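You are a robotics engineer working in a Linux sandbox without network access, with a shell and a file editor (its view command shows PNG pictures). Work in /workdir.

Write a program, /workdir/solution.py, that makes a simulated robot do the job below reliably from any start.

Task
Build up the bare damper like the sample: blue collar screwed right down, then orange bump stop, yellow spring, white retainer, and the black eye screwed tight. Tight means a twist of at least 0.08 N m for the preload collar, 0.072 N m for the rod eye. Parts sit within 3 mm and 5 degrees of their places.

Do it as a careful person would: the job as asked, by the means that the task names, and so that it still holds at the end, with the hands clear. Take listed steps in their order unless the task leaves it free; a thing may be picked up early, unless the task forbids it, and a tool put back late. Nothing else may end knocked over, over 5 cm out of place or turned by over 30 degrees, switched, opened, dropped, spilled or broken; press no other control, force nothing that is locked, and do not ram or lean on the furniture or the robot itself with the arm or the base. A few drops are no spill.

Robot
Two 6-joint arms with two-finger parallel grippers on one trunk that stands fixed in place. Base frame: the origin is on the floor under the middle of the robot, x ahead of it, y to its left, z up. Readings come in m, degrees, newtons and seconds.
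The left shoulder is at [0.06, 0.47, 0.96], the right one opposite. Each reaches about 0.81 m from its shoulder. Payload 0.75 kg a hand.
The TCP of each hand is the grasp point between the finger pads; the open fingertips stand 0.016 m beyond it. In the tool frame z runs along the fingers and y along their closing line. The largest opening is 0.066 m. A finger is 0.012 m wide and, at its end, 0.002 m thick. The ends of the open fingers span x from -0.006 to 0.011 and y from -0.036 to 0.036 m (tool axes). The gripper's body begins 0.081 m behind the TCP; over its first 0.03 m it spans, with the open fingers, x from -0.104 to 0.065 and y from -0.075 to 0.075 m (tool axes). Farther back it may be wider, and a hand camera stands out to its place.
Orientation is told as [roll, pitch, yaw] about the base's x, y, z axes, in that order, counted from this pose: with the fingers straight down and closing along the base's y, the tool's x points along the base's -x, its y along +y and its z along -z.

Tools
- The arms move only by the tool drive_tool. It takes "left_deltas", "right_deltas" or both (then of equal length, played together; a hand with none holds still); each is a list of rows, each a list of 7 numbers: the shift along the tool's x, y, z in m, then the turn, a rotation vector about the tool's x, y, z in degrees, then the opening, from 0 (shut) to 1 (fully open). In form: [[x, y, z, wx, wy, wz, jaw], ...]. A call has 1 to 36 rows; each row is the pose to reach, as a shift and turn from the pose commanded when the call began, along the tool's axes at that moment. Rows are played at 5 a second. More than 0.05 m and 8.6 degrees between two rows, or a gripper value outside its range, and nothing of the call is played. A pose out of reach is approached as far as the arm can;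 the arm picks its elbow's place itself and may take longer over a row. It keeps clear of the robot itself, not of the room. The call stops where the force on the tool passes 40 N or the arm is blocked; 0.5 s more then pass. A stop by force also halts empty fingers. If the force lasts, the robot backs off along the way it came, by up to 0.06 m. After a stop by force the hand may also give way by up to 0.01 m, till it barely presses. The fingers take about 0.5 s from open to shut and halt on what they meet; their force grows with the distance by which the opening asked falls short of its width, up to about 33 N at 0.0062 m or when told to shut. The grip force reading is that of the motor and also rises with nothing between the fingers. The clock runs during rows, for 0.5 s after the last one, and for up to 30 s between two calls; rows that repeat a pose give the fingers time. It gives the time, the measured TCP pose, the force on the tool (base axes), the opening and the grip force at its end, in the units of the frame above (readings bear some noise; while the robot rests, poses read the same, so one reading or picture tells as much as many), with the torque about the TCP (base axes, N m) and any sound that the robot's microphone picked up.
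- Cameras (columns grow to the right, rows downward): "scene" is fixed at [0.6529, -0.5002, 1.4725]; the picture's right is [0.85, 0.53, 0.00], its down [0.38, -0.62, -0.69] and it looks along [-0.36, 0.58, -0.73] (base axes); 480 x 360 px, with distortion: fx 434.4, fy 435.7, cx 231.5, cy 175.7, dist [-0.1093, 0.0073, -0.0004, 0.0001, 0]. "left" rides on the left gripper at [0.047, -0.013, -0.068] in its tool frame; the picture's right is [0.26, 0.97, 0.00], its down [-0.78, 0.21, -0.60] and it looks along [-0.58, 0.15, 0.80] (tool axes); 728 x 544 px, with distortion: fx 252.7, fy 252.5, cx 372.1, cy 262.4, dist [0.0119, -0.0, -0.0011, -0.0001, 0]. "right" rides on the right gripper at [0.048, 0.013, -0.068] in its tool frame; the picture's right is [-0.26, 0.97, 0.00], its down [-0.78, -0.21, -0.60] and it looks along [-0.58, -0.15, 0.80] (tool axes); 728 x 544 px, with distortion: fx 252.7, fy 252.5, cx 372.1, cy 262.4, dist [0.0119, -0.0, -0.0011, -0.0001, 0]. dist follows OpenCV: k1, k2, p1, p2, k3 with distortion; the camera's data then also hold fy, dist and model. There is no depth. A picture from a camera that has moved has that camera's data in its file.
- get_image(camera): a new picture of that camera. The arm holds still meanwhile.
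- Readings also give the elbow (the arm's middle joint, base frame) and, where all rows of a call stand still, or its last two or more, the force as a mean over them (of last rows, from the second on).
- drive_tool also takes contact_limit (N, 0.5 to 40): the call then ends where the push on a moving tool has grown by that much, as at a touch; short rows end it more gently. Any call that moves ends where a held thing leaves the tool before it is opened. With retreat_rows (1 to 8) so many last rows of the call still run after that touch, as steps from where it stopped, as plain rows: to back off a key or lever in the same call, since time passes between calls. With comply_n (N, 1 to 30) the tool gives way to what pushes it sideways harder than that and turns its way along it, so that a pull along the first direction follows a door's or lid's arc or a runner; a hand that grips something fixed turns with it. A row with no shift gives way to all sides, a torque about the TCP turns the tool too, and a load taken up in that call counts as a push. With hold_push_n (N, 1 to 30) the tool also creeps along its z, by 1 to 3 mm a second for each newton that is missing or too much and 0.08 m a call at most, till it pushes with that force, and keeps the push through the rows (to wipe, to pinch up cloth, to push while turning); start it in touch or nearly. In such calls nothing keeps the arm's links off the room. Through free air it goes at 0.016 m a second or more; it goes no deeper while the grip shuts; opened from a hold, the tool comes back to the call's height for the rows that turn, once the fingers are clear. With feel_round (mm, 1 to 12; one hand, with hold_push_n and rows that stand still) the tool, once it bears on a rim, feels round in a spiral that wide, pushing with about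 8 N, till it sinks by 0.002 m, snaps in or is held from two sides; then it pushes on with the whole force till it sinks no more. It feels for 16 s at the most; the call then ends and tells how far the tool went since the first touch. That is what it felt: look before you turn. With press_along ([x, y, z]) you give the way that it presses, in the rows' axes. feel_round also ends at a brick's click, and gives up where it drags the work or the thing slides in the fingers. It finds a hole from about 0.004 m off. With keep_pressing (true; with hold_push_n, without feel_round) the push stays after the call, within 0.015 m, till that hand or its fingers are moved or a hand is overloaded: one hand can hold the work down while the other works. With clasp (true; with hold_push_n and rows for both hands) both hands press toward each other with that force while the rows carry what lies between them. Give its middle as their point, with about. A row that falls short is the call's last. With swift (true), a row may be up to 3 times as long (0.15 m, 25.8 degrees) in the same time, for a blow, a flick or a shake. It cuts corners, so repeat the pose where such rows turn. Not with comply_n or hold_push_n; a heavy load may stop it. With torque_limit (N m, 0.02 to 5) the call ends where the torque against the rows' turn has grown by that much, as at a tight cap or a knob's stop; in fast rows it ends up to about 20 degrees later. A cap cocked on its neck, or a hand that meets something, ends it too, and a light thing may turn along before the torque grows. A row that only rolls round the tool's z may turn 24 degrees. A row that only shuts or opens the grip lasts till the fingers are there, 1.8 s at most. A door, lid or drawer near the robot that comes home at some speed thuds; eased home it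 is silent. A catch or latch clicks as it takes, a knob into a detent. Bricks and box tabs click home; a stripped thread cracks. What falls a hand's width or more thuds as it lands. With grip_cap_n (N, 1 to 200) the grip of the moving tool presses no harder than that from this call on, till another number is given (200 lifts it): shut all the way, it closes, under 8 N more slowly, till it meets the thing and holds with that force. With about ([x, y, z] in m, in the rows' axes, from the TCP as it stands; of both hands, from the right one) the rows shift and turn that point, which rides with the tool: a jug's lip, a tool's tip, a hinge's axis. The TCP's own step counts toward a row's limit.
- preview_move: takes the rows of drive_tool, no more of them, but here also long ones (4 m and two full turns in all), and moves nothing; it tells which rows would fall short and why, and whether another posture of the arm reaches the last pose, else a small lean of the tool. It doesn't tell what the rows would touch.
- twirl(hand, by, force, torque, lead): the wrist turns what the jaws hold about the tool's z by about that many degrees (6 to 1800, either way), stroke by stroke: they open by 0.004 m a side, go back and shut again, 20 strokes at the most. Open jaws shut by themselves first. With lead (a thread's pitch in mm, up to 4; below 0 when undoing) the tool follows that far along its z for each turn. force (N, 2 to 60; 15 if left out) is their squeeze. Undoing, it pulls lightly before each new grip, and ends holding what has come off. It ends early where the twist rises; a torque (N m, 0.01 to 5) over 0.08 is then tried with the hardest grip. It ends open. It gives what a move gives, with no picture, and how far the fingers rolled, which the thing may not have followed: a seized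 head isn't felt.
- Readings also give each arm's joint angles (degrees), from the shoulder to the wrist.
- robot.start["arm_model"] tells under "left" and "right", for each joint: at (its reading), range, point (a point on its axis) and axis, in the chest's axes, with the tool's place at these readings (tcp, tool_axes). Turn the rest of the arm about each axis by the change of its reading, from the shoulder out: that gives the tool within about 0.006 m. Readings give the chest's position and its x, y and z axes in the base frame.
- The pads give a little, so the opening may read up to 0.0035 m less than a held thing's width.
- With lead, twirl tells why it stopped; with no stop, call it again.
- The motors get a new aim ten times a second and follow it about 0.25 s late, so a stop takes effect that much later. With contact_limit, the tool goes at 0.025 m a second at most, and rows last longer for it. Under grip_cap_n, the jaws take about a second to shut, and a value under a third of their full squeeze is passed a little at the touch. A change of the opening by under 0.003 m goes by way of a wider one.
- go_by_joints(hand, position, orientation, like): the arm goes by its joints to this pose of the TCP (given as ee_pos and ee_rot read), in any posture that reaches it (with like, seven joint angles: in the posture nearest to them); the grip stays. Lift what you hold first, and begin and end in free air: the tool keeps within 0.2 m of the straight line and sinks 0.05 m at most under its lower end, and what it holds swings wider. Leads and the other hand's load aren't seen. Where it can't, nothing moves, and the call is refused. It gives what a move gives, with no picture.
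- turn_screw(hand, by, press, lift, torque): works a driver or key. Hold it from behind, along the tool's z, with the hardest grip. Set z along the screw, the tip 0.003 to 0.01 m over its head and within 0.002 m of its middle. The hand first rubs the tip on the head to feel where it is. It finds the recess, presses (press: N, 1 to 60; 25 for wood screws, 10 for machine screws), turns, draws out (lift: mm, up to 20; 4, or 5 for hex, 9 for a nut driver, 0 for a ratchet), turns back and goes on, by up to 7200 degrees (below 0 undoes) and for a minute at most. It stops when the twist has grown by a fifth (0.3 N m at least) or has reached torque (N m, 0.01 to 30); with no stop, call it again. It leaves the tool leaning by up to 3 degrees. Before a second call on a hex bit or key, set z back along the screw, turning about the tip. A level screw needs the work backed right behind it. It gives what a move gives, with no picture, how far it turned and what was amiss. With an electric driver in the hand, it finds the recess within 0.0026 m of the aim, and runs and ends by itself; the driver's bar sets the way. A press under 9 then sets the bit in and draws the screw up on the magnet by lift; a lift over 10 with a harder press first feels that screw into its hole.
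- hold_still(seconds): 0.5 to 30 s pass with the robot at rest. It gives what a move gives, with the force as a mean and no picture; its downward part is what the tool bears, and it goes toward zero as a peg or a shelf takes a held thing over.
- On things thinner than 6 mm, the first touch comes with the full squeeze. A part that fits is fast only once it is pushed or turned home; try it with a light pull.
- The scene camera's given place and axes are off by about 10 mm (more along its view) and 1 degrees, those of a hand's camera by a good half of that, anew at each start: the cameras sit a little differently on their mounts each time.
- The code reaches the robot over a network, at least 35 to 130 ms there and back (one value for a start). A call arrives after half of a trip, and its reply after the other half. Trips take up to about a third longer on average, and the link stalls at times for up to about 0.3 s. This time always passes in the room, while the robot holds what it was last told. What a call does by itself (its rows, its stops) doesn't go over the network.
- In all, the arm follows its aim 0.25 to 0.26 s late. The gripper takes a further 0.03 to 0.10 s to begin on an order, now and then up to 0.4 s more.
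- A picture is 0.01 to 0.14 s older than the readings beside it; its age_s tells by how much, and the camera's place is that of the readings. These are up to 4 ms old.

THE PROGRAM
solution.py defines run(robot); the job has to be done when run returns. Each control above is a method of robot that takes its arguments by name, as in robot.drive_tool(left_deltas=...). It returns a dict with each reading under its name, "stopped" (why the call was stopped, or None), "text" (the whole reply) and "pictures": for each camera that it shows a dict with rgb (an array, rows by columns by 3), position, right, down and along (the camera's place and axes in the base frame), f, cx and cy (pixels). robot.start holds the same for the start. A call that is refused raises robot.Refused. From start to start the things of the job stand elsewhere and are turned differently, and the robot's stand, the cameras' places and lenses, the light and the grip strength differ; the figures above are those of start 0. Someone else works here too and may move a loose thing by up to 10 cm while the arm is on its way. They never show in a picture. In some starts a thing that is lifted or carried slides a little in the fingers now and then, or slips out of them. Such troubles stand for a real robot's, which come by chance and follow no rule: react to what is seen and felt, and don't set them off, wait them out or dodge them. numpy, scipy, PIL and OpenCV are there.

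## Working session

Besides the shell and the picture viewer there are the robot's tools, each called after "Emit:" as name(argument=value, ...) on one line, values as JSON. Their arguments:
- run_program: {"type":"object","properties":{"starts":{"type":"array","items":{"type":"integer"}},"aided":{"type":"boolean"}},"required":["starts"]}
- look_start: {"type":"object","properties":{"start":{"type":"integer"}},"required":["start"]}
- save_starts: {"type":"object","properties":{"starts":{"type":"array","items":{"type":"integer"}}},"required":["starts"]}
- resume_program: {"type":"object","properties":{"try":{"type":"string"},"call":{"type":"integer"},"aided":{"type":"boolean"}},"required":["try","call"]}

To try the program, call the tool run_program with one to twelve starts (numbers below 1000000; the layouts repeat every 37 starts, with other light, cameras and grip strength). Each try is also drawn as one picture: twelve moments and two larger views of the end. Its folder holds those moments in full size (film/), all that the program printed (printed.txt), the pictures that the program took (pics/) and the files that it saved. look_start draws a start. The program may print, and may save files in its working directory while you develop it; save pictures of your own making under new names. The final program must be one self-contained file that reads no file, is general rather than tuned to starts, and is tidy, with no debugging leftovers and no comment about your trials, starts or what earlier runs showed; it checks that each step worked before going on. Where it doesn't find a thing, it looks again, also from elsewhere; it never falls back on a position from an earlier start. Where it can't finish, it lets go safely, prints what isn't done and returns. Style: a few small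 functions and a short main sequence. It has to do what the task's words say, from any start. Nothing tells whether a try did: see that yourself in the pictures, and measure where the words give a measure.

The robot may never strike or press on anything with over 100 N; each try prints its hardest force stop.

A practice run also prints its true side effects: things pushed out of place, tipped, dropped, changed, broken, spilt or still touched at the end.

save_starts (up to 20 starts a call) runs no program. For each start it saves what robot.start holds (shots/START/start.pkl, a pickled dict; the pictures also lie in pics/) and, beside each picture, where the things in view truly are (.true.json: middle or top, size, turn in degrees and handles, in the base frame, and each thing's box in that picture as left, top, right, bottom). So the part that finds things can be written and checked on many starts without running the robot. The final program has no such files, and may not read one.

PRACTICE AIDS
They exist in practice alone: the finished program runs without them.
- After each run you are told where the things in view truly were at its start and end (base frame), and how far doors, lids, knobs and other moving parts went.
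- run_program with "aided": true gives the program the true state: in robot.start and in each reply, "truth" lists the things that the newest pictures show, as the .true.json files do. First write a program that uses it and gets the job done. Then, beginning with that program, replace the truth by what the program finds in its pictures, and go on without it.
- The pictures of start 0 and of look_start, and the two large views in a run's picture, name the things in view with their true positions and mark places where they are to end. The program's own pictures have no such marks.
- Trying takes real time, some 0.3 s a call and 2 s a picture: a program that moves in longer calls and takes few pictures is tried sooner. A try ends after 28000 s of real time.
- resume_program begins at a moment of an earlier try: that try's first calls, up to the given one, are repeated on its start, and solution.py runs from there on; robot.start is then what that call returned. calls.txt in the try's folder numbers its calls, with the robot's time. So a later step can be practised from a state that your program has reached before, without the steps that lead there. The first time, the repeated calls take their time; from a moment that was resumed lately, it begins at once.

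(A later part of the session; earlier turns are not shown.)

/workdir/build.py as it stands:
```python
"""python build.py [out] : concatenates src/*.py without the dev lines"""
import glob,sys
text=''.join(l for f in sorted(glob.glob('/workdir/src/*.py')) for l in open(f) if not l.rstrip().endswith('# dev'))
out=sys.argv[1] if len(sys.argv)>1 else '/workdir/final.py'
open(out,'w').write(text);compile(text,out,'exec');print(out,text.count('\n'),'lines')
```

```bash
cd /workdir && ls && wc -l src/*.py && python build.py && awk 'length>120 {print FILENAME": "FNR": "$0}' final.py
```

```text
__pycache__
ba.py
build.py
cal.pkl
dev.py
dev_solution.py
ed.py
final.py
fitstand.py
good_029.py
harness.py
kin.py
lib.py
logs.py
montage.py
off.py
pics
rec.py
replay.py
runs
sfm.py
shots
solution.py
src
start0
survey_x.pkl
t_back.py
t_band.py
t_band2.py
t_cal.py
t_col.py
t_dims.py
t_dump.py
t_epi.py
t_epi2.py
t_ext.py
t_eye.py
t_eyeturn.py
t_find.py
t_finger.py
t_hand.py
t_hand2.py
t_head.py
t_j7.py
t_lag.py
t_lag2.py
t_log.py
t_look.py
t_look2.py
t_mem.py
t_ortho.py
t_phase.py
t_pickfit.py
t_picks.py
t_plan.py
t_plan2.py
t_plan3.py
t_rel.py
t_rel2.py
t_ret.py
t_ret2.py
t_ret3.py
t_rod.py
t_rod2.py
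t_sight.py
t_slide.py
t_spring.py
t_stock.py
t_survey.py
t_sweep.py
t_tau.py
t_tau2.py
t_tight.py
t_tmp.py
t_total.py
t_truth.py
t_v.py
view
   60 src/10_geometry.py
  192 src/20_arm.py
  163 src/30_view.py
  165 src/40_calibration.py
  220 src/50_parts.py
   83 src/60_plan.py
  230 src/70_hold.py
  268 src/80_job.py
 1381 total
/workdir/final.py 1361 lines
final.py: 630:             edges.append(circle(radius, height, facing + (far if behind else near)) * [1, 1, 1, *[-above * (-1) ** behind] * 3])
final.py: 659:     inner, outer = middle + 0.7 * (pixels - middle), pixels + unit(pixels - middle) * 0.004 * view.focus / norm(camera[:3, 3])
final.py: 752:     support = [steps[0] @ abs(normals[:, 1]) for steps, normals in (scores(pose(-rise * UP) @ camera) for rise in rises)]
final.py: 766:         terms = [soften(misfit(view, inv(placed(x)) @ camera, f), scale) * f[:, 7] for (view, camera), f in zip(sights, found)]
final.py: 826: HAND = np.vstack([lattice((-20, 8, 35), range(-75, 76, 15), (-78, -100)), lattice((45, 58, 70), (-30, -10, 10, 30), (-62, -90)),
final.py: 1029:                 angle, stopped = self.stroke(deg(60) if stopped or left < 0 else np.pi, 0.003 if count < 3 else 0.001, 7.5, GENTLE)
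```

```bash
cd /workdir && cat src/10_geometry.py src/20_arm.py src/30_view.py
```

```text
"""Builds up the bare damper: collar, bump stop, spring, retainer and rod eye."""
import itertools
from contextlib import suppress

import cv2
import numpy as np
from scipy import ndimage
from scipy.optimize import least_squares, minimize
from scipy.spatial.transform import Rotation

TABLE = 0.75
OPENING = 0.066
UP = np.array([0.0, 0.0, 1.0])
deg = np.radians


class Failed(Exception):
    """A step that could not be done."""


# ---------------------------------------------------------------- geometry

def turn(vector):
    return Rotation.from_rotvec(vector).as_matrix()


def pose(position=(0, 0, 0), rotation=np.eye(3)):
    T = np.tile(np.eye(4), np.shape(rotation)[:-2] + (1, 1))
    T[..., :3, :3], T[..., :3, 3] = rotation, position
    return T


def step(six):
    """The pose for a shift and a rotation vector."""
    return pose(six[:3], turn(six[3:]))


def gap(A, B):
    """Shift and rotation vector that lead from pose B to pose A."""
    return np.r_[A[:3, 3] - B[:3, 3], Rotation.from_matrix(A[:3, :3] @ B[:3, :3].T).as_rotvec()]


def carry(T, points):
    return np.asarray(points) @ T[:3, :3].T + T[:3, 3]


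def attitude(roll, pitch, yaw):
    """Tool axes for angles in degrees, counted as the robot counts them."""
    return Rotation.from_euler("xyz", [roll, pitch, yaw], degrees=True).as_matrix() * [-1, 1, -1]


def yaw_of(T):
    return np.arctan2(-T[0, 1], T[1, 1])


def unit(v):
    return v / np.linalg.norm(v, axis=-1, keepdims=True)


inv, norm = np.linalg.inv, np.linalg.norm


# ---------------------------------------------------------------- arms

JOINTS = [0, 1, 3, 4, 5, 6]
SLACK = deg([0.12, 0.8, 0.35, 0.15, 0.2, 0.2])  # about how far a joint's aim must lead before it moves
TRUST = np.array([0.7, 1, 0.4, 0.4, 0.4, 0.4])  # how much one reading tells of that
NUDGE = deg([0.03, 0.1, 0.08])                  # least change of aim for a joint that sticks


class Arm:
    """One arm: kinematics, the errors found in its readings, and friction-aware motion."""

    def __init__(self, robot, name):
        self.robot, self.name, self.side = robot, name, 1 if name == "left" else -1
        start = robot.start
        model = start["arm_model"][name]
        chest = pose(start["chest position"], np.array(start["chest axes"]).T)
        self.zero, self.limits = deg(model["at"])[JOINTS], deg(model["range"])[JOINTS]
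        self.points = carry(chest, model["point"])[JOINTS]
        self.axes = unit(np.array(model["axis"])[JOINTS] @ chest[:3, :3].T)
        self.home = chest @ pose(model["tcp"], Rotation.from_matrix(np.array(model["tool_axes"]).T).as_matrix())
        self.upper, self.fore = norm(self.points[[2, 4]] - self.points[[1, 2]], axis=1)
        self.errors = np.zeros(12)              # six joint offsets, then the camera's seat
        self.band = np.array([-SLACK, SLACK])   # aim minus reading at which a joint gives way, back and forth
        self.lead = np.zeros(6)                 # where in that band the aim lies, from -1 to 1
        self.outline = None
        self.read(start)
        self.aim, self.jaw = self.q.copy(), min(self.width, OPENING)

    def links(self, q):
        T = np.eye(4)
        for i in range(6):
            R = turn(np.multiply.outer(q[..., i] - self.zero[i], self.axes[i]))
            T = T @ pose(self.points[i] - R @ self.points[i], R)
            yield T

    def fk(self, q):
        return list(self.links(q))[-1] @ self.home

    def jacobian(self, q):
        links = np.array(list(self.links(q)))
        axes = np.einsum("nij,nj->ni", links[:, :3, :3], self.axes)
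        points = np.einsum("nij,nj->ni", links[:, :3, :3], self.points) + links[:, :3, 3]
        T = links[-1] @ self.home
        return T, np.c_[np.cross(axes, T[:3, 3] - points), axes].T

    def ik(self, T, seed):
        """The joint readings at which the tool truly has pose T."""
        q = seed + self.errors[:6]
        for _ in range(40):
            now, J = self.jacobian(q)
            error = gap(T, now)
            if abs(error).max() < 1e-5:
                break
            change = np.linalg.solve(J.T @ J + 1e-6 * np.eye(6), J.T @ error)
            q = q + change * min(1, 0.3 / abs(change).max())
            q[2] = max(q[2], deg(18))
        return q - self.errors[:6]

    def wrist(self, T):
        """The wrist's offset from the shoulder at a tool pose."""
        return T[:3, 3] - T[:3, 2] * norm(self.home[:3, 3] - self.points[4]) - self.points[1]

    def heading(self, place):
        return np.arctan2(*(place - self.points[1])[1::-1])

    def overreach(self, T):
        """By how much a tool pose lies too far out, for a bent elbow and a shoulder short of its stop."""
        slope = np.arccos((self.points[2, 2] - self.points[1, 2]) / self.upper)
        lowest = slope + self.limits[1, 1] + self.errors[1] - self.zero[1] - deg(2.5)
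        out, up = self.upper * np.array([np.sin(lowest), np.cos(lowest)])
        wrist = self.wrist(T)
        beyond = norm(wrist[:2]) - out - np.sqrt(max(0, self.fore ** 2 - min(0, wrist[2] - up) ** 2))
        return max(beyond, norm(wrist) - 0.985 * (self.upper + self.fore))

    def bent(self, T):
        """True if the wrist is well bent, and not backward, at a tool pose; a straight one would spin."""
        wrist = self.wrist(T)
        along = (wrist @ wrist + self.upper ** 2 - self.fore ** 2) / (2 * norm(wrist))
        upward = unit(UP - wrist * wrist[2] / (wrist @ wrist))
        elbow = along * unit(wrist) + np.sqrt(max(0, self.upper ** 2 - along ** 2)) * upward
        forearm = unit(wrist - elbow)
        return forearm @ T[:3, 2] < np.cos(deg(17)) and np.cross(np.cross(UP, wrist), forearm) @ T[:3, 2] > 0

    def drawn_in(self, T):
        """The pose, drawn toward the shoulder as far as needed to reach it."""
        for _ in range(3):
            T = pose(-max(0, self.overreach(T)) * unit(self.wrist(T) * [1, 1, 0])) @ T
        return T

    def read(self, reply):
        """Takes in a reply; the tool's position sharpens the rounded joint angles."""
        q = deg(reply[self.name + "_joint angles"])[JOINTS]
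        T, J = self.jacobian(q)
        self.q = q + np.linalg.pinv(J[:3]) @ (reply[self.name + "_ee_pos"] - T[:3, 3])
        self.width, self.reply = reply[self.name + "_grip_width"], reply

    @property
    def tool(self):
        return self.fk(self.q + self.errors[:6])

    def lag(self, lead):
        return self.band.mean(axis=0) + lead * (self.band[1] - self.band[0]) / 2

    def play(self, aims, jaw=None, free=True, **options):
        """Plays joint aims as the rows of one call; in free air it learns the friction from them."""
        self.jaw = self.jaw if jaw is None else float(np.clip(jaw, 0, OPENING))
        steps = inv(self.fk(self.aim)) @ self.fk(np.array(aims))
        turns = Rotation.from_matrix(steps[:, :3, :3]).as_rotvec(degrees=True)
        rows = np.c_[steps[:, :3, 3], turns, np.full(len(aims), self.jaw / OPENING)]
        before = self.q
        try:
            self.read(self.robot.drive_tool(**{self.name + "_deltas": rows.tolist()}, **options))
        except self.robot.Refused as refusal:
            raise Failed(f"a move was refused ({refusal})") from refusal
        self.aim = aims[-1].copy()
        if self.reply["stopped"]:
            self.aim = self.q.copy()
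            if "left the tool" in self.reply["stopped"]:
                raise Failed("it slipped out of the fingers")
            if "torque_limit" not in options:
                raise Failed("the hand met something")
        elif "out of reach" in self.reply["text"]:
            self.aim = self.q + self.lag(self.lead)
        elif free:
            for edge, way in zip(self.band, (-1, 1)):
                miss = self.aim - self.q - edge
                slid = (way * self.lead > 0.99) & (way * (self.q - before) > deg(0.08))
                edge += TRUST * miss * (slid | (way * miss > 0))
            self.band = self.lag(0) + np.outer((-1, 1), np.maximum(self.lag(1) - self.lag(0), SLACK / 2))

    def drive(self, aims, **options):
        """Goes through joint aims, in rows and calls that are short enough; True if a torque stopped it."""
        rows = []
        for last, aim in itertools.pairwise([self.aim, *aims]):
            size = gap(self.fk(aim), self.fk(last))
            count = int(max(norm(size[:3]) / 0.045, norm(size[3:]) / deg(8), abs(aim - last).max() / deg(16))) + 1
            rows += list(np.linspace(last, aim, count + 1)[1:])
        for i in range(0, len(rows), 36):
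            self.play(rows[i:i + 36], **options)
            if self.reply["stopped"]:
                return True
        return False

    def follow(self, poses, rest=0, **options):
        """Leads the tool through true poses, each joint's aim ahead by its friction."""
        q, aims = self.q, []
        for T in poses:
            previous, q = q, self.ik(T, q)
            self.lead = np.clip(self.lead + 4 * (q - previous) / SLACK, -1, 1)
            aims.append(q + self.lag(self.lead))
        return self.drive(aims + aims[-1:] * rest, **options)

    def move(self, T, pace=0.03, **options):
        """Goes straight to a true pose, by at most `pace` metres a row, easing in and out."""
        start = self.tool
        spin = self.twist(T) - self.twist(start)
        way = gap(pose(T[:3, 3], turn(-spin * UP) @ T[:3, :3]), start)
        count = int(1.5 * max(norm(way[:3]) / pace, np.hypot(spin, norm(way[3:])) / deg(8))) + 1
        poses = [pose(start[:3, 3] + s * way[:3], turn(s * spin * UP) @ turn(s * way[3:]) @ start[:3, :3])
                 for s in (1 - np.cos(np.linspace(0, np.pi, count + 1)[1:])) / 2]
        self.follow([self.drawn_in(T) for T in poses[:-1]] + poses[-1:], **options)

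    def twist(self, T):
        """The tool's yaw, counted so that the wrist need not pass its stop between two such values."""
        heading = self.heading(T[:3, 3])
        return heading + (yaw_of(T) - heading + np.pi) % (2 * np.pi) - np.pi

    def settle(self, place, point=(0, 0, 0), within=(0.0007, 0.001), tries=10, free=True):
        """Brings a point of the tool to a place, sideways and in height, by the three big joints."""
        for _ in range(tries):
            T, J = self.jacobian(self.q + self.errors[:6])
            error = place - carry(T, point)
            if norm(error[:2]) < within[0] and abs(error[2]) < within[1]:
                return True
            J = J[:3, :3] + np.cross(J[3:, :3].T, T[:3, :3] @ point).T
            change = np.zeros(6)
            for joints in ([0, 2], [0, 1, 2]):
                change[joints] = np.linalg.lstsq((J.T * [1, 1, within[0] / within[1] * 0.5])[joints].T,
                                                 error * [1, 1, within[0] / within[1] * 0.5])[0]
                if abs(error - J @ change[:3])[2] < 0.8 * within[1]:
                    break
            needed = norm(J[:2] * change[:3], axis=0) / within[0] + abs(J[2] * change[:3]) / within[1] > 0.35
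            way, aim = np.sign(change[:3]) * needed, self.aim.copy()
            self.lead[:3] = np.where(needed, way, self.lead[:3])
            aim[:3] += way * np.maximum(way * (self.q + change + self.lag(self.lead) - aim)[:3], NUDGE)
            self.drive([aim] * 3, free=free)
        return False

    def grip(self, jaw):
        self.drive([self.aim] * 2, jaw=jaw, free=False)


# ---------------------------------------------------------------- pictures

# Finger outline as the hand's camera sees it (mm, tool axes, y from the pad): outer edge, tip, back edge.
FINGER = np.array([[17.5, 13.2, -20], [9.4, -0.2, 16], [7, -0.2, 16], [-1.1, -0.2, 16], [-15.5, 3.8, -25]]) / 1000


class View:
    """A picture from a hand's camera, placed by the arm's present calibration."""

    def __init__(self, arm, picture=None):
        picture = picture or arm.robot.get_image(camera=arm.name)["pictures"][arm.name]
        axes = Rotation.from_matrix(np.array([picture["right"], picture["down"], picture["along"]]).T)
        self.arm, self.q, self.width = arm, arm.q, arm.width
        self.seat = inv(arm.fk(arm.q)) @ pose(picture["position"], axes.as_matrix())
        self.focus, self.centre = np.array([picture["f"], picture["fy"]]), np.array([picture["cx"], picture["cy"]])
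        self.dist = np.array(picture["dist"], float)
        self.rgb = np.array(picture["rgb"], np.uint8)
        upper = self.rgb[:self.rgb.shape[0] // 2:2, ::2].reshape(-1, 3)
        self.white = np.median(upper[upper[:, 2] >= np.percentile(upper[:, 2], 60)], axis=0).astype(np.float32)

    @property
    def colour(self):
        return self.rgb / self.white

    @property
    def linear(self):
        """Proportional to the light, so that blur does not shift edges."""
        return cv2.LUT(self.rgb, (np.arange(256, dtype=np.float32)[:, None, None] / self.white) ** 2.2)

    @property
    def tool(self):
        return self.arm.fk(self.q + self.arm.errors[:6])

    @property
    def mount(self):
        return self.seat @ step(self.arm.errors[6:])

    @property
    def camera(self):
        return self.tool @ self.mount

    def pixels(self, points, camera=None):
        """Where points show; `camera` is the camera's pose in their frame (the base frame if left out)."""
        p = carry(inv(self.camera if camera is None else camera), points)
        x, y = np.moveaxis(p[..., :2] / np.maximum(p[..., 2:], 0.004), -1, 0)
        k1, k2, p1, p2, _ = self.dist
        r2 = np.minimum(x * x + y * y, 4)
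        radial = 1 + k1 * r2 + k2 * r2 * r2
        bend = np.stack([2 * p1 * x * y + p2 * (r2 + 2 * x * x), p1 * (r2 + 2 * y * y) + 2 * p2 * x * y], -1)
        return (np.stack([x, y], -1) * radial[..., None] + bend * (r2 < 4)[..., None]) * self.focus + self.centre

    def rays(self, pixels):
        """Unit rays, in the camera's axes, through pixels."""
        flat = cv2.undistortPoints(((pixels - self.centre) / self.focus).reshape(-1, 1, 2), np.eye(3), self.dist)
        return unit(np.c_[flat[:, 0], np.ones(len(flat))])

    def free(self, held=False):
        """True where no finger covers the picture, or could cover a thing that is held."""
        mask = np.ones(self.rgb.shape[:2], np.uint8)
        tip = np.array([[x, y, 0.0165] for x in (-0.002, 0.009) for y in (-0.0005, 0.002)])
        far = np.array([[x, y, -0.02] for x in (-0.015, 0.02) for y in (0, 0.014)])
        for side in (1, -1):
            if held and side * self.mount[1, 3] < self.width / 2:
                continue
            near, back = (self.pixels((p + [0, self.width / 2, 0]) * [1, side, 1], self.mount) for p in (tip, far))
            hull = cv2.convexHull(np.r_[near, near + 10 * (back - near)].round().astype(np.int32))
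            cv2.fillConvexPoly(mask, hull, 0)
        return cv2.erode(mask, np.ones((3, 3))) > 0


def sample(image, pixels, outside=np.nan):
    """Interpolated values of an image at an array of pixels."""
    flat = np.asarray(pixels, np.float32).reshape(pixels.shape[0], -1, 2)
    values = cv2.remap(np.asarray(image, np.float32), flat, None, cv2.INTER_LINEAR, borderValue=(outside,) * 4)
    return values.reshape(pixels.shape[:-1] + image.shape[2:])


def top_view(views, grid, height):
    """The median colour, over the views, of a grid of places at one height over the table."""
    points = np.dstack([grid, np.full(grid.shape[:2], TABLE + height)]).astype(np.float32)
    layers = np.empty((len(views),) + points.shape, np.float16)
    for view, layer in zip(views, layers):
        pixels = np.vstack([view.pixels(strip) for strip in np.array_split(points, 8)])
        layer[:] = sample(np.where(view.free()[..., None], view.colour, np.nan), pixels)
        layer[norm(points - view.camera[:3, 3], axis=-1) > 0.5] = np.nan
    layers.sort(axis=0)
    count = sum(np.isfinite(layer) for layer in layers)[None]
    return np.nan_to_num(np.take_along_axis(layers, count // 2 % len(views), axis=0)[0]).astype(np.float32)


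def circle(radius, height, angles):
    """Points and tangents of a level circle."""
    c, s = np.cos(angles), np.sin(angles)
    return np.c_[radius * c, radius * s, height + 0 * c, -s, c, 0 * c]


def segment(a, b, count):
    """Points and tangents of a straight edge, its ends left out."""
    return np.c_[np.linspace(a, b, count + 2)[1:-1], np.tile(unit(np.subtract(b, a)), (count, 1))]


def flanks(radius, low, high, eye, count):
    """The two outlines of an upright cylinder; seen from the eye, each runs with the cylinder on its left."""
    edges = []
    for side in (1, -1):
        angle = np.arctan2(eye[1], eye[0]) + side * np.arccos(min(1, radius / norm(eye[:2])))
        x, y = radius * np.cos(angle), radius * np.sin(angle)
        edges.append(segment(*[(x, y, low), (x, y, high)][::side], count))
    return np.vstack(edges)


def hidden(points, eye, cylinders):
    """True for points that one of the upright cylinders (radius, low, high) hides from the eye."""
    way, covered = eye - points, np.zeros(len(points), bool)
    nearest = -(points[:, :2] * way[:, :2]).sum(1) / (way[:, :2] ** 2).sum(1)
    for radius, low, high in cylinders:
        first, last = np.clip(np.sort([(z - points[:, 2]) / way[:, 2] for z in (low, high)], axis=0), 0, 1)
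        closest = points[:, :2] + way[:, :2] * np.clip(nearest, first, last)[:, None]
        covered |= (last - first > 0.002) & (norm(closest, axis=1) < radius - 0.0002)
    return covered


def edge_pixels(view, camera, edges):
    """The pixels of edge points and the normals there, which point to the edge's left."""
    pixels = view.pixels(edges[:, :3], camera)
    along = unit(view.pixels(edges[:, :3] + 1e-4 * edges[:, 3:], camera) - pixels + 1e-9)
    return pixels, along[:, ::-1] * [1, -1]


def find_edges(view, camera, edges, reach, image, free):
    """Seeks the strongest edge across each model edge. Gives rows of point, pixel, normal and weight."""
    pixels, normals = edge_pixels(view, camera, edges)
    along = normals[:, ::-1] * [-1, 1]
    offsets = np.arange(-reach - 1.5, reach + 1.6, 0.25)
    probes = pixels[:, None] + offsets[:, None] * normals[:, None]
    profile = np.mean([sample(image, probes + k * along[:, None], 0) for k in (-1, 0, 1)], axis=0)
    slope = 4 * ndimage.gaussian_filter1d(profile, 2.5, axis=1, order=1)
    slope = norm(slope, axis=2) / 3 ** 0.5 if slope.ndim == 3 else slope
    peaks = (slope[:, 1:-1] >= slope[:, :-2]) & (slope[:, 1:-1] > slope[:, 2:])
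    best = (peaks * slope[:, 1:-1] * np.exp(-(offsets[1:-1] / reach) ** 2)).argmax(axis=1) + 1
    a, b, c = (slope[np.arange(len(best)), best + k] for k in (-1, 0, 1))
    shift = offsets[best] + 0.125 * (a - c) / np.minimum(a - 2 * b + c, -1e-9)
    found = pixels + shift[:, None] * normals
    good = (b > 0.012) & (abs(shift) < reach) & (np.minimum(sample(free, found, 0), sample(free, pixels, 0)) > 0.99)
    return np.c_[edges[:, :3], found, normals, np.minimum(b / 0.08, 1)][good]


def misfit(view, camera, found):
    """How far, in pixels, the model's edge points lie across the edges that were found for them."""
    return ((view.pixels(found[:, :3], camera) - found[:, 3:5]) * found[:, 5:7]).sum(axis=1)


def soften(residuals, scale):
    """Residuals whose squares grow ever more slowly beyond `scale`."""
    return np.sign(residuals) * np.sqrt(np.log1p((residuals / scale) ** 2))


def refine(residuals, start, spread, steps=8):
    """Least squares from a first guess whose entries may be off by about `spread`."""
    return start + least_squares(lambda change: residuals(start + change), 0 * start, x_scale=spread,
                                 max_nfev=steps, ftol=1e-3).x
```

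```bash
cd /workdir && cat src/40_calibration.py src/50_parts.py
```

```text
# ---------------------------------------------------------------- the stands, and calibration on them

PLATE = np.array([0.028, 0.036, 0.0065])        # half sides and thickness
SCREWS = [(x, y, 0.0077) for x in (-0.02, 0.02) for y in (-0.028, 0.028)]
BLOCK, CAP, THREAD = (0.022, 0.007, 0.024), (0.0125, 0.024, 0.035), (0.011, 0.035, 0.0515)
BODY, ROD = (0.0103, 0.0515, 0.0865), (0.0029, 0.0865, 0.1335)
BUILT = (0.017, 0.035, 0.155)                   # all that a finished damper carries
SPREAD = np.r_[deg([1.5, 1, 1, 3, 2, 3]), [0.007] * 3, deg([0.7] * 3)]


def stand_edges(eye, cover):
    """The edges of a stand that show from the eye; `cover` lists cylinders that hide its column."""
    corners = PLATE[:2] * np.array([(1, 1), (-1, 1), (-1, -1), (1, -1)])
    edges = []
    for a, b in zip(corners, np.roll(corners, -1, axis=0)):
        height = 0 if (eye[:2] - a) @ (a + b) > 0 else PLATE[2]
        edges.append(segment((*a, height), (*b, height), 12))
    edges += [circle(0.0037, 0, np.arange(6) * np.pi / 3) + [*screw, 0, 0, 0] for screw in SCREWS]
    edges += [flanks(*CAP, eye, 2), flanks(*THREAD, eye, 4), flanks(*BODY[:2], BODY[2] - 0.002, eye, 10),
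              flanks(*ROD, eye, 12)]
    edges = np.vstack(edges)
    column = [(r + 0.002, low, high) for r, low, high in (BLOCK, CAP, THREAD, BODY, ROD)]
    flat = edges[:, 2] < 0.01
    return edges[~(flat & hidden(edges[:, :3], eye, column) | hidden(edges[:, :3], eye, [BODY, *cover]))]


def finger_outline(views):
    """Signed distance, on a threefold grid, from the open fingers: they stay dark while the scene changes."""
    brightest = np.max([view.colour.mean(axis=2) for view in views], axis=0)
    labels, _ = ndimage.label(cv2.resize(brightest, None, fx=3, fy=3, interpolation=cv2.INTER_CUBIC) > 0.62)
    scene = (labels == np.bincount(labels[labels > 0]).argmax()).astype(np.uint8)
    outside, inside = (cv2.distanceTransform(m, cv2.DIST_L2, cv2.DIST_MASK_PRECISE) for m in (scene, 1 - scene))
    return (outside - inside) / 3


def finger_misfit(view):
    points = np.vstack([segment(FINGER[i], FINGER[i + 1], 10)[:, :3] for i in (0, 2, 3)]) + [0, OPENING / 2, 0]
    pixels = view.pixels(np.r_[points, points * [1, -1, 1]], view.mount) * 3 + 1
    return ndimage.map_coordinates(view.arm.outline, pixels.T[::-1], order=1, mode="nearest")


def match_features(views):
    """Rows of two view numbers and the two rays of a feature that both views show."""
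    sift = cv2.SIFT_create(1000, contrastThreshold=0.02, enable_precise_upscale=True)
    features, rows = [], []
    for view in views:
        mask = (view.arm.outline[1::3, 1::3] > 6).astype(np.uint8)
        points, looks = sift.detectAndCompute(view.rgb.mean(axis=2).astype(np.uint8), mask)
        features.append((view.rays(np.array([p.pt for p in points])), np.sqrt(looks / looks.sum(1, keepdims=True))))
    for i, j in itertools.combinations(range(len(views)), 2):
        distance = 1 - features[i][1] @ features[j][1].T
        best, two = distance.argmin(axis=1), np.partition(distance, 1, axis=1)
        good = (two[:, 0] < 0.6 * two[:, 1]) & (distance.argmin(axis=0)[best] == np.arange(len(best)))
        rows.append(np.c_[np.tile([i, j], (good.sum(), 1)), features[i][0][good], features[j][0][best[good]]])
    return np.vstack(rows)


def feature_misfit(cameras, matches):
    """How far, in about pixels, the two rays of each match pass each other."""
    A, B = cameras[matches[:, 0].astype(int)], cameras[matches[:, 1].astype(int)]
    a, b = (np.einsum("nij,nj->ni", C[:, :3, :3], ray) for C, ray in ((A, matches[:, 2:5]), (B, matches[:, 5:8])))
    across_a, across_b = (np.cross(A[:, :3, 3] - B[:, :3, 3], ray) for ray in (a, b))
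    return 250 * (across_a * b).sum(axis=1) / np.sqrt((across_a ** 2 + across_b ** 2).sum(axis=1))


class Calibration:
    """Finds both arms' errors and the two stands from fingers, matched features and the stands' edges."""

    def __init__(self, arms, views):
        self.arms, self.views, self.first = arms, list(views), {view.arm: view for view in views}
        self.stands, self.covers, self.edges = np.zeros((0, 3)), [], []
        for arm in arms:
            arm.outline = finger_outline([view for view in views if view.arm is arm])
        self.matches = np.zeros((0, 8))
        for scale in (30, 5):
            self.adjust(scale)
        self.matches = match_features(views)
        for scale in (10, 4, 1.5, 0.5):
            self.adjust(scale)
        self.matches = self.matches[abs(feature_misfit(self.cameras(), self.matches)) < 3]

    def stand(self, number):
        x, y, yaw = self.stands[number]
        return pose((x, y, TABLE), turn(yaw * UP))

    def cameras(self):
        cameras = np.empty((len(self.views), 4, 4))
        for arm in self.arms:
            own = [i for i, view in enumerate(self.views) if view.arm is arm]
            tools = arm.fk(np.array([self.views[i].q for i in own]) + arm.errors[:6])
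            cameras[own] = tools @ np.array([self.views[i].seat for i in own]) @ step(arm.errors[6:])
        return cameras

    def adjust(self, scale):
        def residuals(x):
            self.arms[0].errors, self.arms[1].errors, self.stands = x[:12], x[12:24], x[24:].reshape(-1, 3)
            cameras, stands = self.cameras(), [inv(self.stand(k)) for k in range(len(self.stands))]
            terms = [x[:24] / spread[:24], 0.7 * soften(feature_misfit(cameras, self.matches), scale)]
            terms += [soften(finger_misfit(view), scale) * max(1, scale / 2) for view in self.first.values()]
            terms += [soften(misfit(self.views[i], stands[k] @ cameras[i], found), scale) * found[:, 7]
                      for i, k, found in self.edges]
            return np.concatenate(terms)

        spread = np.r_[SPREAD, SPREAD, np.tile([0.003, 0.003, 0.03], len(self.stands))]
        start = np.r_[self.arms[0].errors, self.arms[1].errors, self.stands.ravel()]
        residuals(least_squares(residuals, start, x_scale=spread, max_nfev=12, ftol=1e-3).x)

    def measure(self, i, reach):
        view = self.views[i]
        for k, cover in enumerate(self.covers):
            camera = inv(self.stand(k)) @ view.camera
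            if norm(camera[:3, 3]) < 0.4:
                found = find_edges(view, camera, stand_edges(camera[:3, 3], cover), reach, view.linear, view.free())
                if len(found) > 15:
                    yield i, k, found

    def sight(self, view, cover):
        """The damper's pose as one close view shows it, given the cylinders that hide some of it."""
        camera, x, image, free = inv(self.stand(0)) @ view.camera, np.zeros(6), view.linear, view.free()
        spread = np.r_[[0.001] * 3, deg([0.25] * 3)]
        for reach in (4, 2.5, 1.5):
            seen = camera @ step(x)
            found = find_edges(view, seen, stand_edges(seen[:3, 3], self.covers[0] + cover), reach, image, free)
            x = refine(lambda x: np.r_[soften(misfit(view, camera @ step(x), found), reach / 4) * found[:, 7],
                                       x / spread], x, spread)
        return view.camera @ inv(camera @ step(x))

    def place_stands(self, damper, sample):
        self.stands, self.covers = np.array([damper, sample]), [[], [BUILT]]
        for reach in (5, 3, 2, 1.5):
            self.edges = [e for i in range(len(self.views)) for e in self.measure(i, reach)]
            self.adjust(reach / 4)


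def band(size, inner, outer, yaw=None):
    """An averaging kernel between two circles (radii in mm) or, given a yaw, two outlines of the plate."""
    x, y = np.mgrid[-size:size + 1, -size:size + 1]
    distance = np.hypot(x, y)
    if yaw is not None:
        distance = np.maximum(abs(x * np.cos(yaw) + y * np.sin(yaw)) - 1000 * PLATE[0],
                              abs(y * np.cos(yaw) - x * np.sin(yaw)) - 1000 * PLATE[1])
    kernel = ((distance >= inner) & (distance <= outer)).astype(np.float32)
    return kernel / kernel.sum()


def find_stands(views, grid, top):
    """Place and yaw of the bare damper's stand and of the sample's: dark plates, the sample's under yellow."""
    dark, yaws = np.clip((0.7 - top.max(axis=2)) / 0.2, 0, 1), deg(np.arange(0, 180, 3))
    scores = np.array([cv2.filter2D(dark, -1, band(56, -7, -1, yaw) - band(56, 2, 7, yaw)) for yaw in yaws])
    best, stands = scores.max(axis=0), []
    for _ in range(2):
        i, j = np.unravel_index(best.argmax(), best.shape)
        if best[i, j] < 0.7:
            raise Failed("the damper and the sample were not both found")
        stands.append([*grid[i, j], yaws[scores[:, i, j].argmax()]])
        best[norm(grid - grid[i, j], axis=2) < 0.05] = 0

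    def yellowness(stand):
        patch = np.mgrid[-0.012:0.013:0.001, -0.012:0.013:0.001].T + stand[:2]
        colour = top_view(views, patch, 0.08)
        return np.mean(colour[..., 1] - colour[..., 2])

    return sorted(stands, key=yellowness)


# ---------------------------------------------------------------- finding the parts

class Part:
    """A loose part. Its frame has the origin in the middle of its foot and z along its axis."""

    def __init__(self, name, rings, bore, seat, tips, hold, thread=0):
        self.name, self.rings, self.bore = name, np.array(rings) / 1000, bore / 1000
        self.radius, self.height = self.rings[:, 0].max(), self.rings[:, 2].max()
        self.width = 2 * self.radius - 0.0007   # what the opening reads when it is held
        self.seat = seat / 1000                 # its foot over the table when it is in place
        self.tips = tips / 1000                 # the lowest fingertip over its foot when it is picked up
        self.hold = hold / 1000                 # from the fingertips back to the middle of the grip
        self.thread = thread / 1000             # how far it is screwed down


COLLAR = Part("blue collar", [(16.8, 0, 8.6)], bore=11.2, seat=36.7, tips=1.5, hold=3.5, thread=4.3)
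STOP = Part("orange bump stop", [(7.9, 0, 12)], bore=3.2, seat=88, tips=2.5, hold=4.5)
SPRING = Part("yellow spring", [(14.4, 2, 72)], bore=12, seat=45.7, tips=48, hold=10)
RETAINER = Part("white retainer", [(11.5, 1, 5.5), (15.8, 5.5, 9)], bore=3.3, seat=114.3, tips=1.5, hold=4)
EYE = Part("black rod eye", [(6.9, 0, 16), (6.9, 16, 30)], bore=3, seat=124, tips=5, hold=5, thread=4.2)
HEAD = Part("eye's flat head", [(6.9, 0, 15.5)], bore=0, seat=137.5, tips=5, hold=5)
PARTS = [COLLAR, STOP, SPRING, RETAINER, EYE]
GRID = np.moveaxis(np.mgrid[0.18:0.66:0.001, -0.42:0.40:0.001], 0, -1)


def likeness(part, colour):
    """From 0 to 1, how well colours (the table's white being 1, 1, 1) fit a part."""
    r, g, b = np.moveaxis(colour, -1, 0)
    orange = (r - g) / (r + g + 0.1)
    value = {COLLAR: lambda: ((b - r) / (b + r + 0.1) - 0.15) / 0.15,
             STOP: lambda: (orange - 0.12) / 0.08,
             SPRING: lambda: np.minimum((g - b) / (g + b + 0.1) - 0.06, 0.35 - 1.5 * orange) / 0.1,
             RETAINER: lambda: np.minimum(b - 0.4, 0.3 - abs(r - b)) / 0.15,
             EYE: lambda: np.minimum(0.55 - np.maximum(r, b), 0.25 - abs(r - b)) / 0.15}[part]()
    value = np.clip(value, 0, 1).astype(np.float32)
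    return cv2.morphologyEx(value, cv2.MORPH_CLOSE, np.ones((9, 9))) if part is SPRING else value


def outline(part, eye):
    """The edges of a part's outline seen from the eye (in its frame), each with the part on its left."""
    edges, facing = [], np.arctan2(eye[1], eye[0])
    for radius, low, high in part.rings:
        half = np.arccos(min(1, radius / norm(eye[:2])))
        near, far = np.linspace(-half, half, 18)[1:-1], np.linspace(half, 2 * np.pi - half, 22)[1:-1]
        edges.append(flanks(radius, low, high, eye, int(np.clip((high - low) * 800, 4, 20))))
        for height, above in ((low, -1), (high, 1)):
            behind = (eye[2] - height) * above > 0
            edges.append(circle(radius, height, facing + (far if behind else near)) * [1, 1, 1, *[-above * (-1) ** behind] * 3])
    edges = np.vstack(edges)
    points = edges[:, :3]
    beyond = ~hidden(points, eye, part.rings) & ~hidden(points, 2 * points - eye, part.rings)
    return edges[beyond]


def spring_shape(view, camera, within):
    """A picture of the spring with the gaps between its coils filled, for a spring about where it is expected."""
    r, g, b = np.moveaxis(view.colour, -1, 0)
    near, filled = np.zeros((2,) + r.shape, np.uint8)
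    around = np.vstack([circle(SPRING.radius + within, height, np.arange(16) * np.pi / 8)[:, :3]
                        for height in (-within, SPRING.height + within)])
    cv2.fillConvexPoly(near, cv2.convexHull(view.pixels(around, camera).round().astype(np.int32)), 1)
    labels, _ = ndimage.label(near & view.free() & (g - b > 0.27 * (g + b + 0.1)) & (r - g < 0.21 * (r + g + 0.1)),
                              np.ones((3, 3)))
    sizes = np.bincount(labels.ravel())[1:]
    if sizes.sum() > 0.03 * near.sum():
        wire = np.isin(labels, 1 + np.flatnonzero(sizes > 0.15 * sizes.max()))
        cv2.fillConvexPoly(filled, cv2.convexHull(cv2.findNonZero(wire.astype(np.uint8))), 1)
    return filled.astype(np.float32)


def agreement(part, view, camera):
    """From 0 to 1, how much the view looks as if the part were there; None where it would not show."""
    edges = outline(part, camera[:3, 3])
    pixels = view.pixels(edges[:, :3], camera)
    middle, free = view.pixels(part.height / 2 * UP, camera), view.free()
    own = likeness(part, view.colour)
    inner, outer = middle + 0.7 * (pixels - middle), pixels + unit(pixels - middle) * 0.004 * view.focus / norm(camera[:3, 3])
    shows = np.minimum(sample(free, inner[None], 0), sample(free, outer[None], 0))[0] > 0.99
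    if shows.mean() < 0.3:
        return None
    inside, outside = (sample(own, p[None, shows]).mean() for p in (inner, outer))
    if part is RETAINER:
        grey, hole = view.colour.mean(axis=2), view.pixels(part.height * UP, camera)
        darkest = np.nanmin(sample(grey, hole + np.mgrid[-2:3, -2:3].T, 1))
        return inside * np.clip(3 * (1 - darkest / np.median(sample(grey, inner[None, shows]))), 0, 1)
    return inside * (1 - outside)


def candidates(part, top):
    """The likeliest places of a part in a top view, with their scores."""
    def mean(image, inner, outer):
        return cv2.filter2D(image, -1, band(int(outer) + 1, inner, outer), borderType=cv2.BORDER_CONSTANT)

    radius, bore, table = 1000 * part.radius, 1000 * part.bore, likeness(RETAINER, top)
    if part is RETAINER:
        grey = top.mean(axis=2)
        face = mean(grey, bore + 2, radius - 2)
        rough = np.sqrt(abs(mean(grey ** 2, bore + 2, radius - 2) - face ** 2))
        scores = np.clip(2.5 * (face - mean(grey, 0, bore - 1) - 3 * rough) / (face + 0.1), 0, 1)
        scores *= mean(table, bore + 2, radius + 8) ** 2
    else:
        scores = mean(likeness(part, top), 0 if part in (SPRING, EYE) else bore + 0.5, radius)
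        scores *= (0.1 + 0.9 * mean(table, radius + 3, radius + 10)) ** (1 if part is SPRING else 2)
    for _ in range(5):
        best = np.unravel_index(scores.argmax(), scores.shape)
        yield GRID[best], scores[best]
        scores[norm(GRID - GRID[best], axis=2) < 0.01] = 0


def rank_places(part, views, top, stands):
    """Places where the part may stand, best first, with how well the top view and the single views bear it out."""
    ranked = []
    for (x, y), score in candidates(part, top):
        place = pose((x, y, TABLE))
        votes = [agreement(part, view, inv(place) @ view.camera) for view in views
                 if not any(hidden(np.array([[x - a, y - b, part.height / 2]]), view.camera[:3, 3] - (a, b, TABLE),
                                   [(BUILT[0], 0, BUILT[2])])[0] for a, b, _ in stands)]
        votes = [vote for vote in votes if vote is not None and np.isfinite(vote)]
        if votes and norm(stands[:, :2] - (x, y), axis=1).min() > 0.03:
            ranked.append((max(score, 0) ** 0.5 * np.percentile(votes, 45), place))
    return sorted(ranked, key=lambda entry: -entry[0])


def part_edges(part, eye):
    edges = outline(part, eye)
    if part is EYE:
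        return edges[edges[:, 2] < part.rings[0, 2] - 0.001]
    if part is SPRING:
        return edges
    return np.r_[edges, circle(part.bore, part.height, np.arange(20) * np.pi / 10) * [1, 1, 1, -1, -1, -1]]


def all_edges(part, eye):
    """The same with the near rim of a flat top, which lies within the outline."""
    rim = circle(part.radius, part.height, np.arctan2(eye[1], eye[0]) + np.linspace(-1.2, 1.2, 18))
    return part_edges(part, eye) if part in (SPRING, EYE) else np.r_[part_edges(part, eye), rim]


def contrast(part, view, camera, within):
    """A function that tells how well the part's colour ends at its edges, for a camera pose and shifts in pixels."""
    grey = view.colour.mean(axis=2)
    own = {RETAINER: lambda: grey, EYE: lambda: -np.log(np.clip(grey, 0.15, 0.7)),
           SPRING: lambda: spring_shape(view, camera, within)}.get(part, lambda: likeness(part, view.colour))()
    own = cv2.GaussianBlur(np.where(view.free(), own, np.nan), (3, 3), 0)

    def scores(camera, shifts=np.zeros((1, 2))):
        edges = part_edges(part, camera[:3, 3])
        pixels, normals = edge_pixels(view, camera, edges)
        inside, outside = (sample(own, pixels + k * normals + shifts[:, None]) for k in (2, -2))
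        steps = np.nan_to_num(inside - outside)
        if part is RETAINER:
            steps = np.clip(steps, -0.03, np.where(norm(edges[:, :2], axis=1) < 0.005, 0.5, 0.05))
        return np.minimum(steps, 0.6) if part is EYE else steps, normals

    return scores


def best_shift(part, view, camera, within):
    """The rays, in the part's frame, to where it is expected and to where its outline lies on its colour."""
    size = min(int(within * view.focus[0] / norm(camera[:3, 3])), 45)
    shifts = np.mgrid[-size:size + 1, -size:size + 1].reshape(2, -1).T
    steps, _ = contrast(part, view, camera, within)(camera, shifts)
    middle = view.pixels(part.height / 2 * UP, camera)
    return view.rays(np.array([middle, middle + shifts[steps.sum(axis=1).argmax()]])) @ camera[:3, :3].T


def slide(part, view, camera):
    """How far a held part lies higher on its axis than expected."""
    scores, rises = contrast(part, view, camera, 0.02), np.arange(-2.2 * part.hold, 0.007, 0.0005)
    support = [steps[0] @ abs(normals[:, 1]) for steps, normals in (scores(pose(-rise * UP) @ camera) for rise in rises)]
    return rises[np.argmax(np.where(abs(rises) < 0.0016, 1.3, 1) * support + 1e-3 * (abs(rises) < 0.0003))]


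def fit_part(part, sights, guess, spread, within, held=False):
    """The part's pose that fits its edges best.

    `sights` pairs views with their cameras' poses, in the same frame as `guess`. `spread` tells how far the
    guess may be off along and about that frame's axes; `within` how far it is sought for in the last view.
    """
    def placed(x):
        return pose(guess[:3, 3] + x[:3], turn(x[3:]) @ guess[:3, :3])

    def residuals(x, found, scale):
        terms = [soften(misfit(view, inv(placed(x)) @ camera, f), scale) * f[:, 7] for (view, camera), f in zip(sights, found)]
        return np.concatenate(terms + [x / spread])

    view, camera = sights[-1]
    own = inv(guess) @ camera
    before, after = (guess[:3, :3] @ ray for ray in best_shift(part, view, own, within))
    distance, across = norm(own[:3, 3] - part.height / 2 * UP), np.eye(3) - np.outer(after, after)
    weights = np.diag(1e-4 / np.array(spread[:3]))
    x = np.r_[np.linalg.lstsq(np.r_[across, weights], np.r_[-distance * across @ before, 0, 0, 0])[0], 0, 0, 0]
    images = [(spring_shape(view, inv(placed(x)) @ camera, 0.004) if part is SPRING else view.colour, view.free(held))
              for view, camera in sights]
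    for reach in (4, 3, 2, 1.5):
        cameras = [inv(placed(x)) @ camera for _, camera in sights]
        found = [find_edges(view, camera, all_edges(part, camera[:3, 3]), reach, *image)
                 for (view, _), camera, image in zip(sights, cameras, images)]
        x = refine(lambda x: residuals(x, found, reach / 4), x, spread)
    return placed(x)


def height_on_rod(part, view, camera):
    """The height of a part's foot on the damper: where its rims lie on the strongest edges of the view."""
    if part is SPRING:
        image = spring_shape(view, pose(-part.seat * UP) @ camera, 0.01)[..., None]
    else:
        image = np.dstack([view.colour, likeness(part, view.colour)])
    image = cv2.GaussianBlur(np.where(view.free()[..., None], image, np.nan), (0, 0), 1.2)

    def support(height):
        own = pose(-height * UP) @ camera
        edges = all_edges(part, own[:3, 3])
        pixels, normals = edge_pixels(view, own, edges[norm(edges[:, :2], axis=1) > part.bore + 0.001])
        change = np.diff(sample(image, pixels + np.multiply.outer((-1.5, 1.5), normals)), axis=0)
        return np.nansum(np.sqrt(abs(change.reshape(len(pixels), -1))) * abs(normals[:, 1:]))

    return max(np.arange(part.seat - 0.003, ROD[2] if part is STOP else part.seat + 0.012, 0.00025), key=support)
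```

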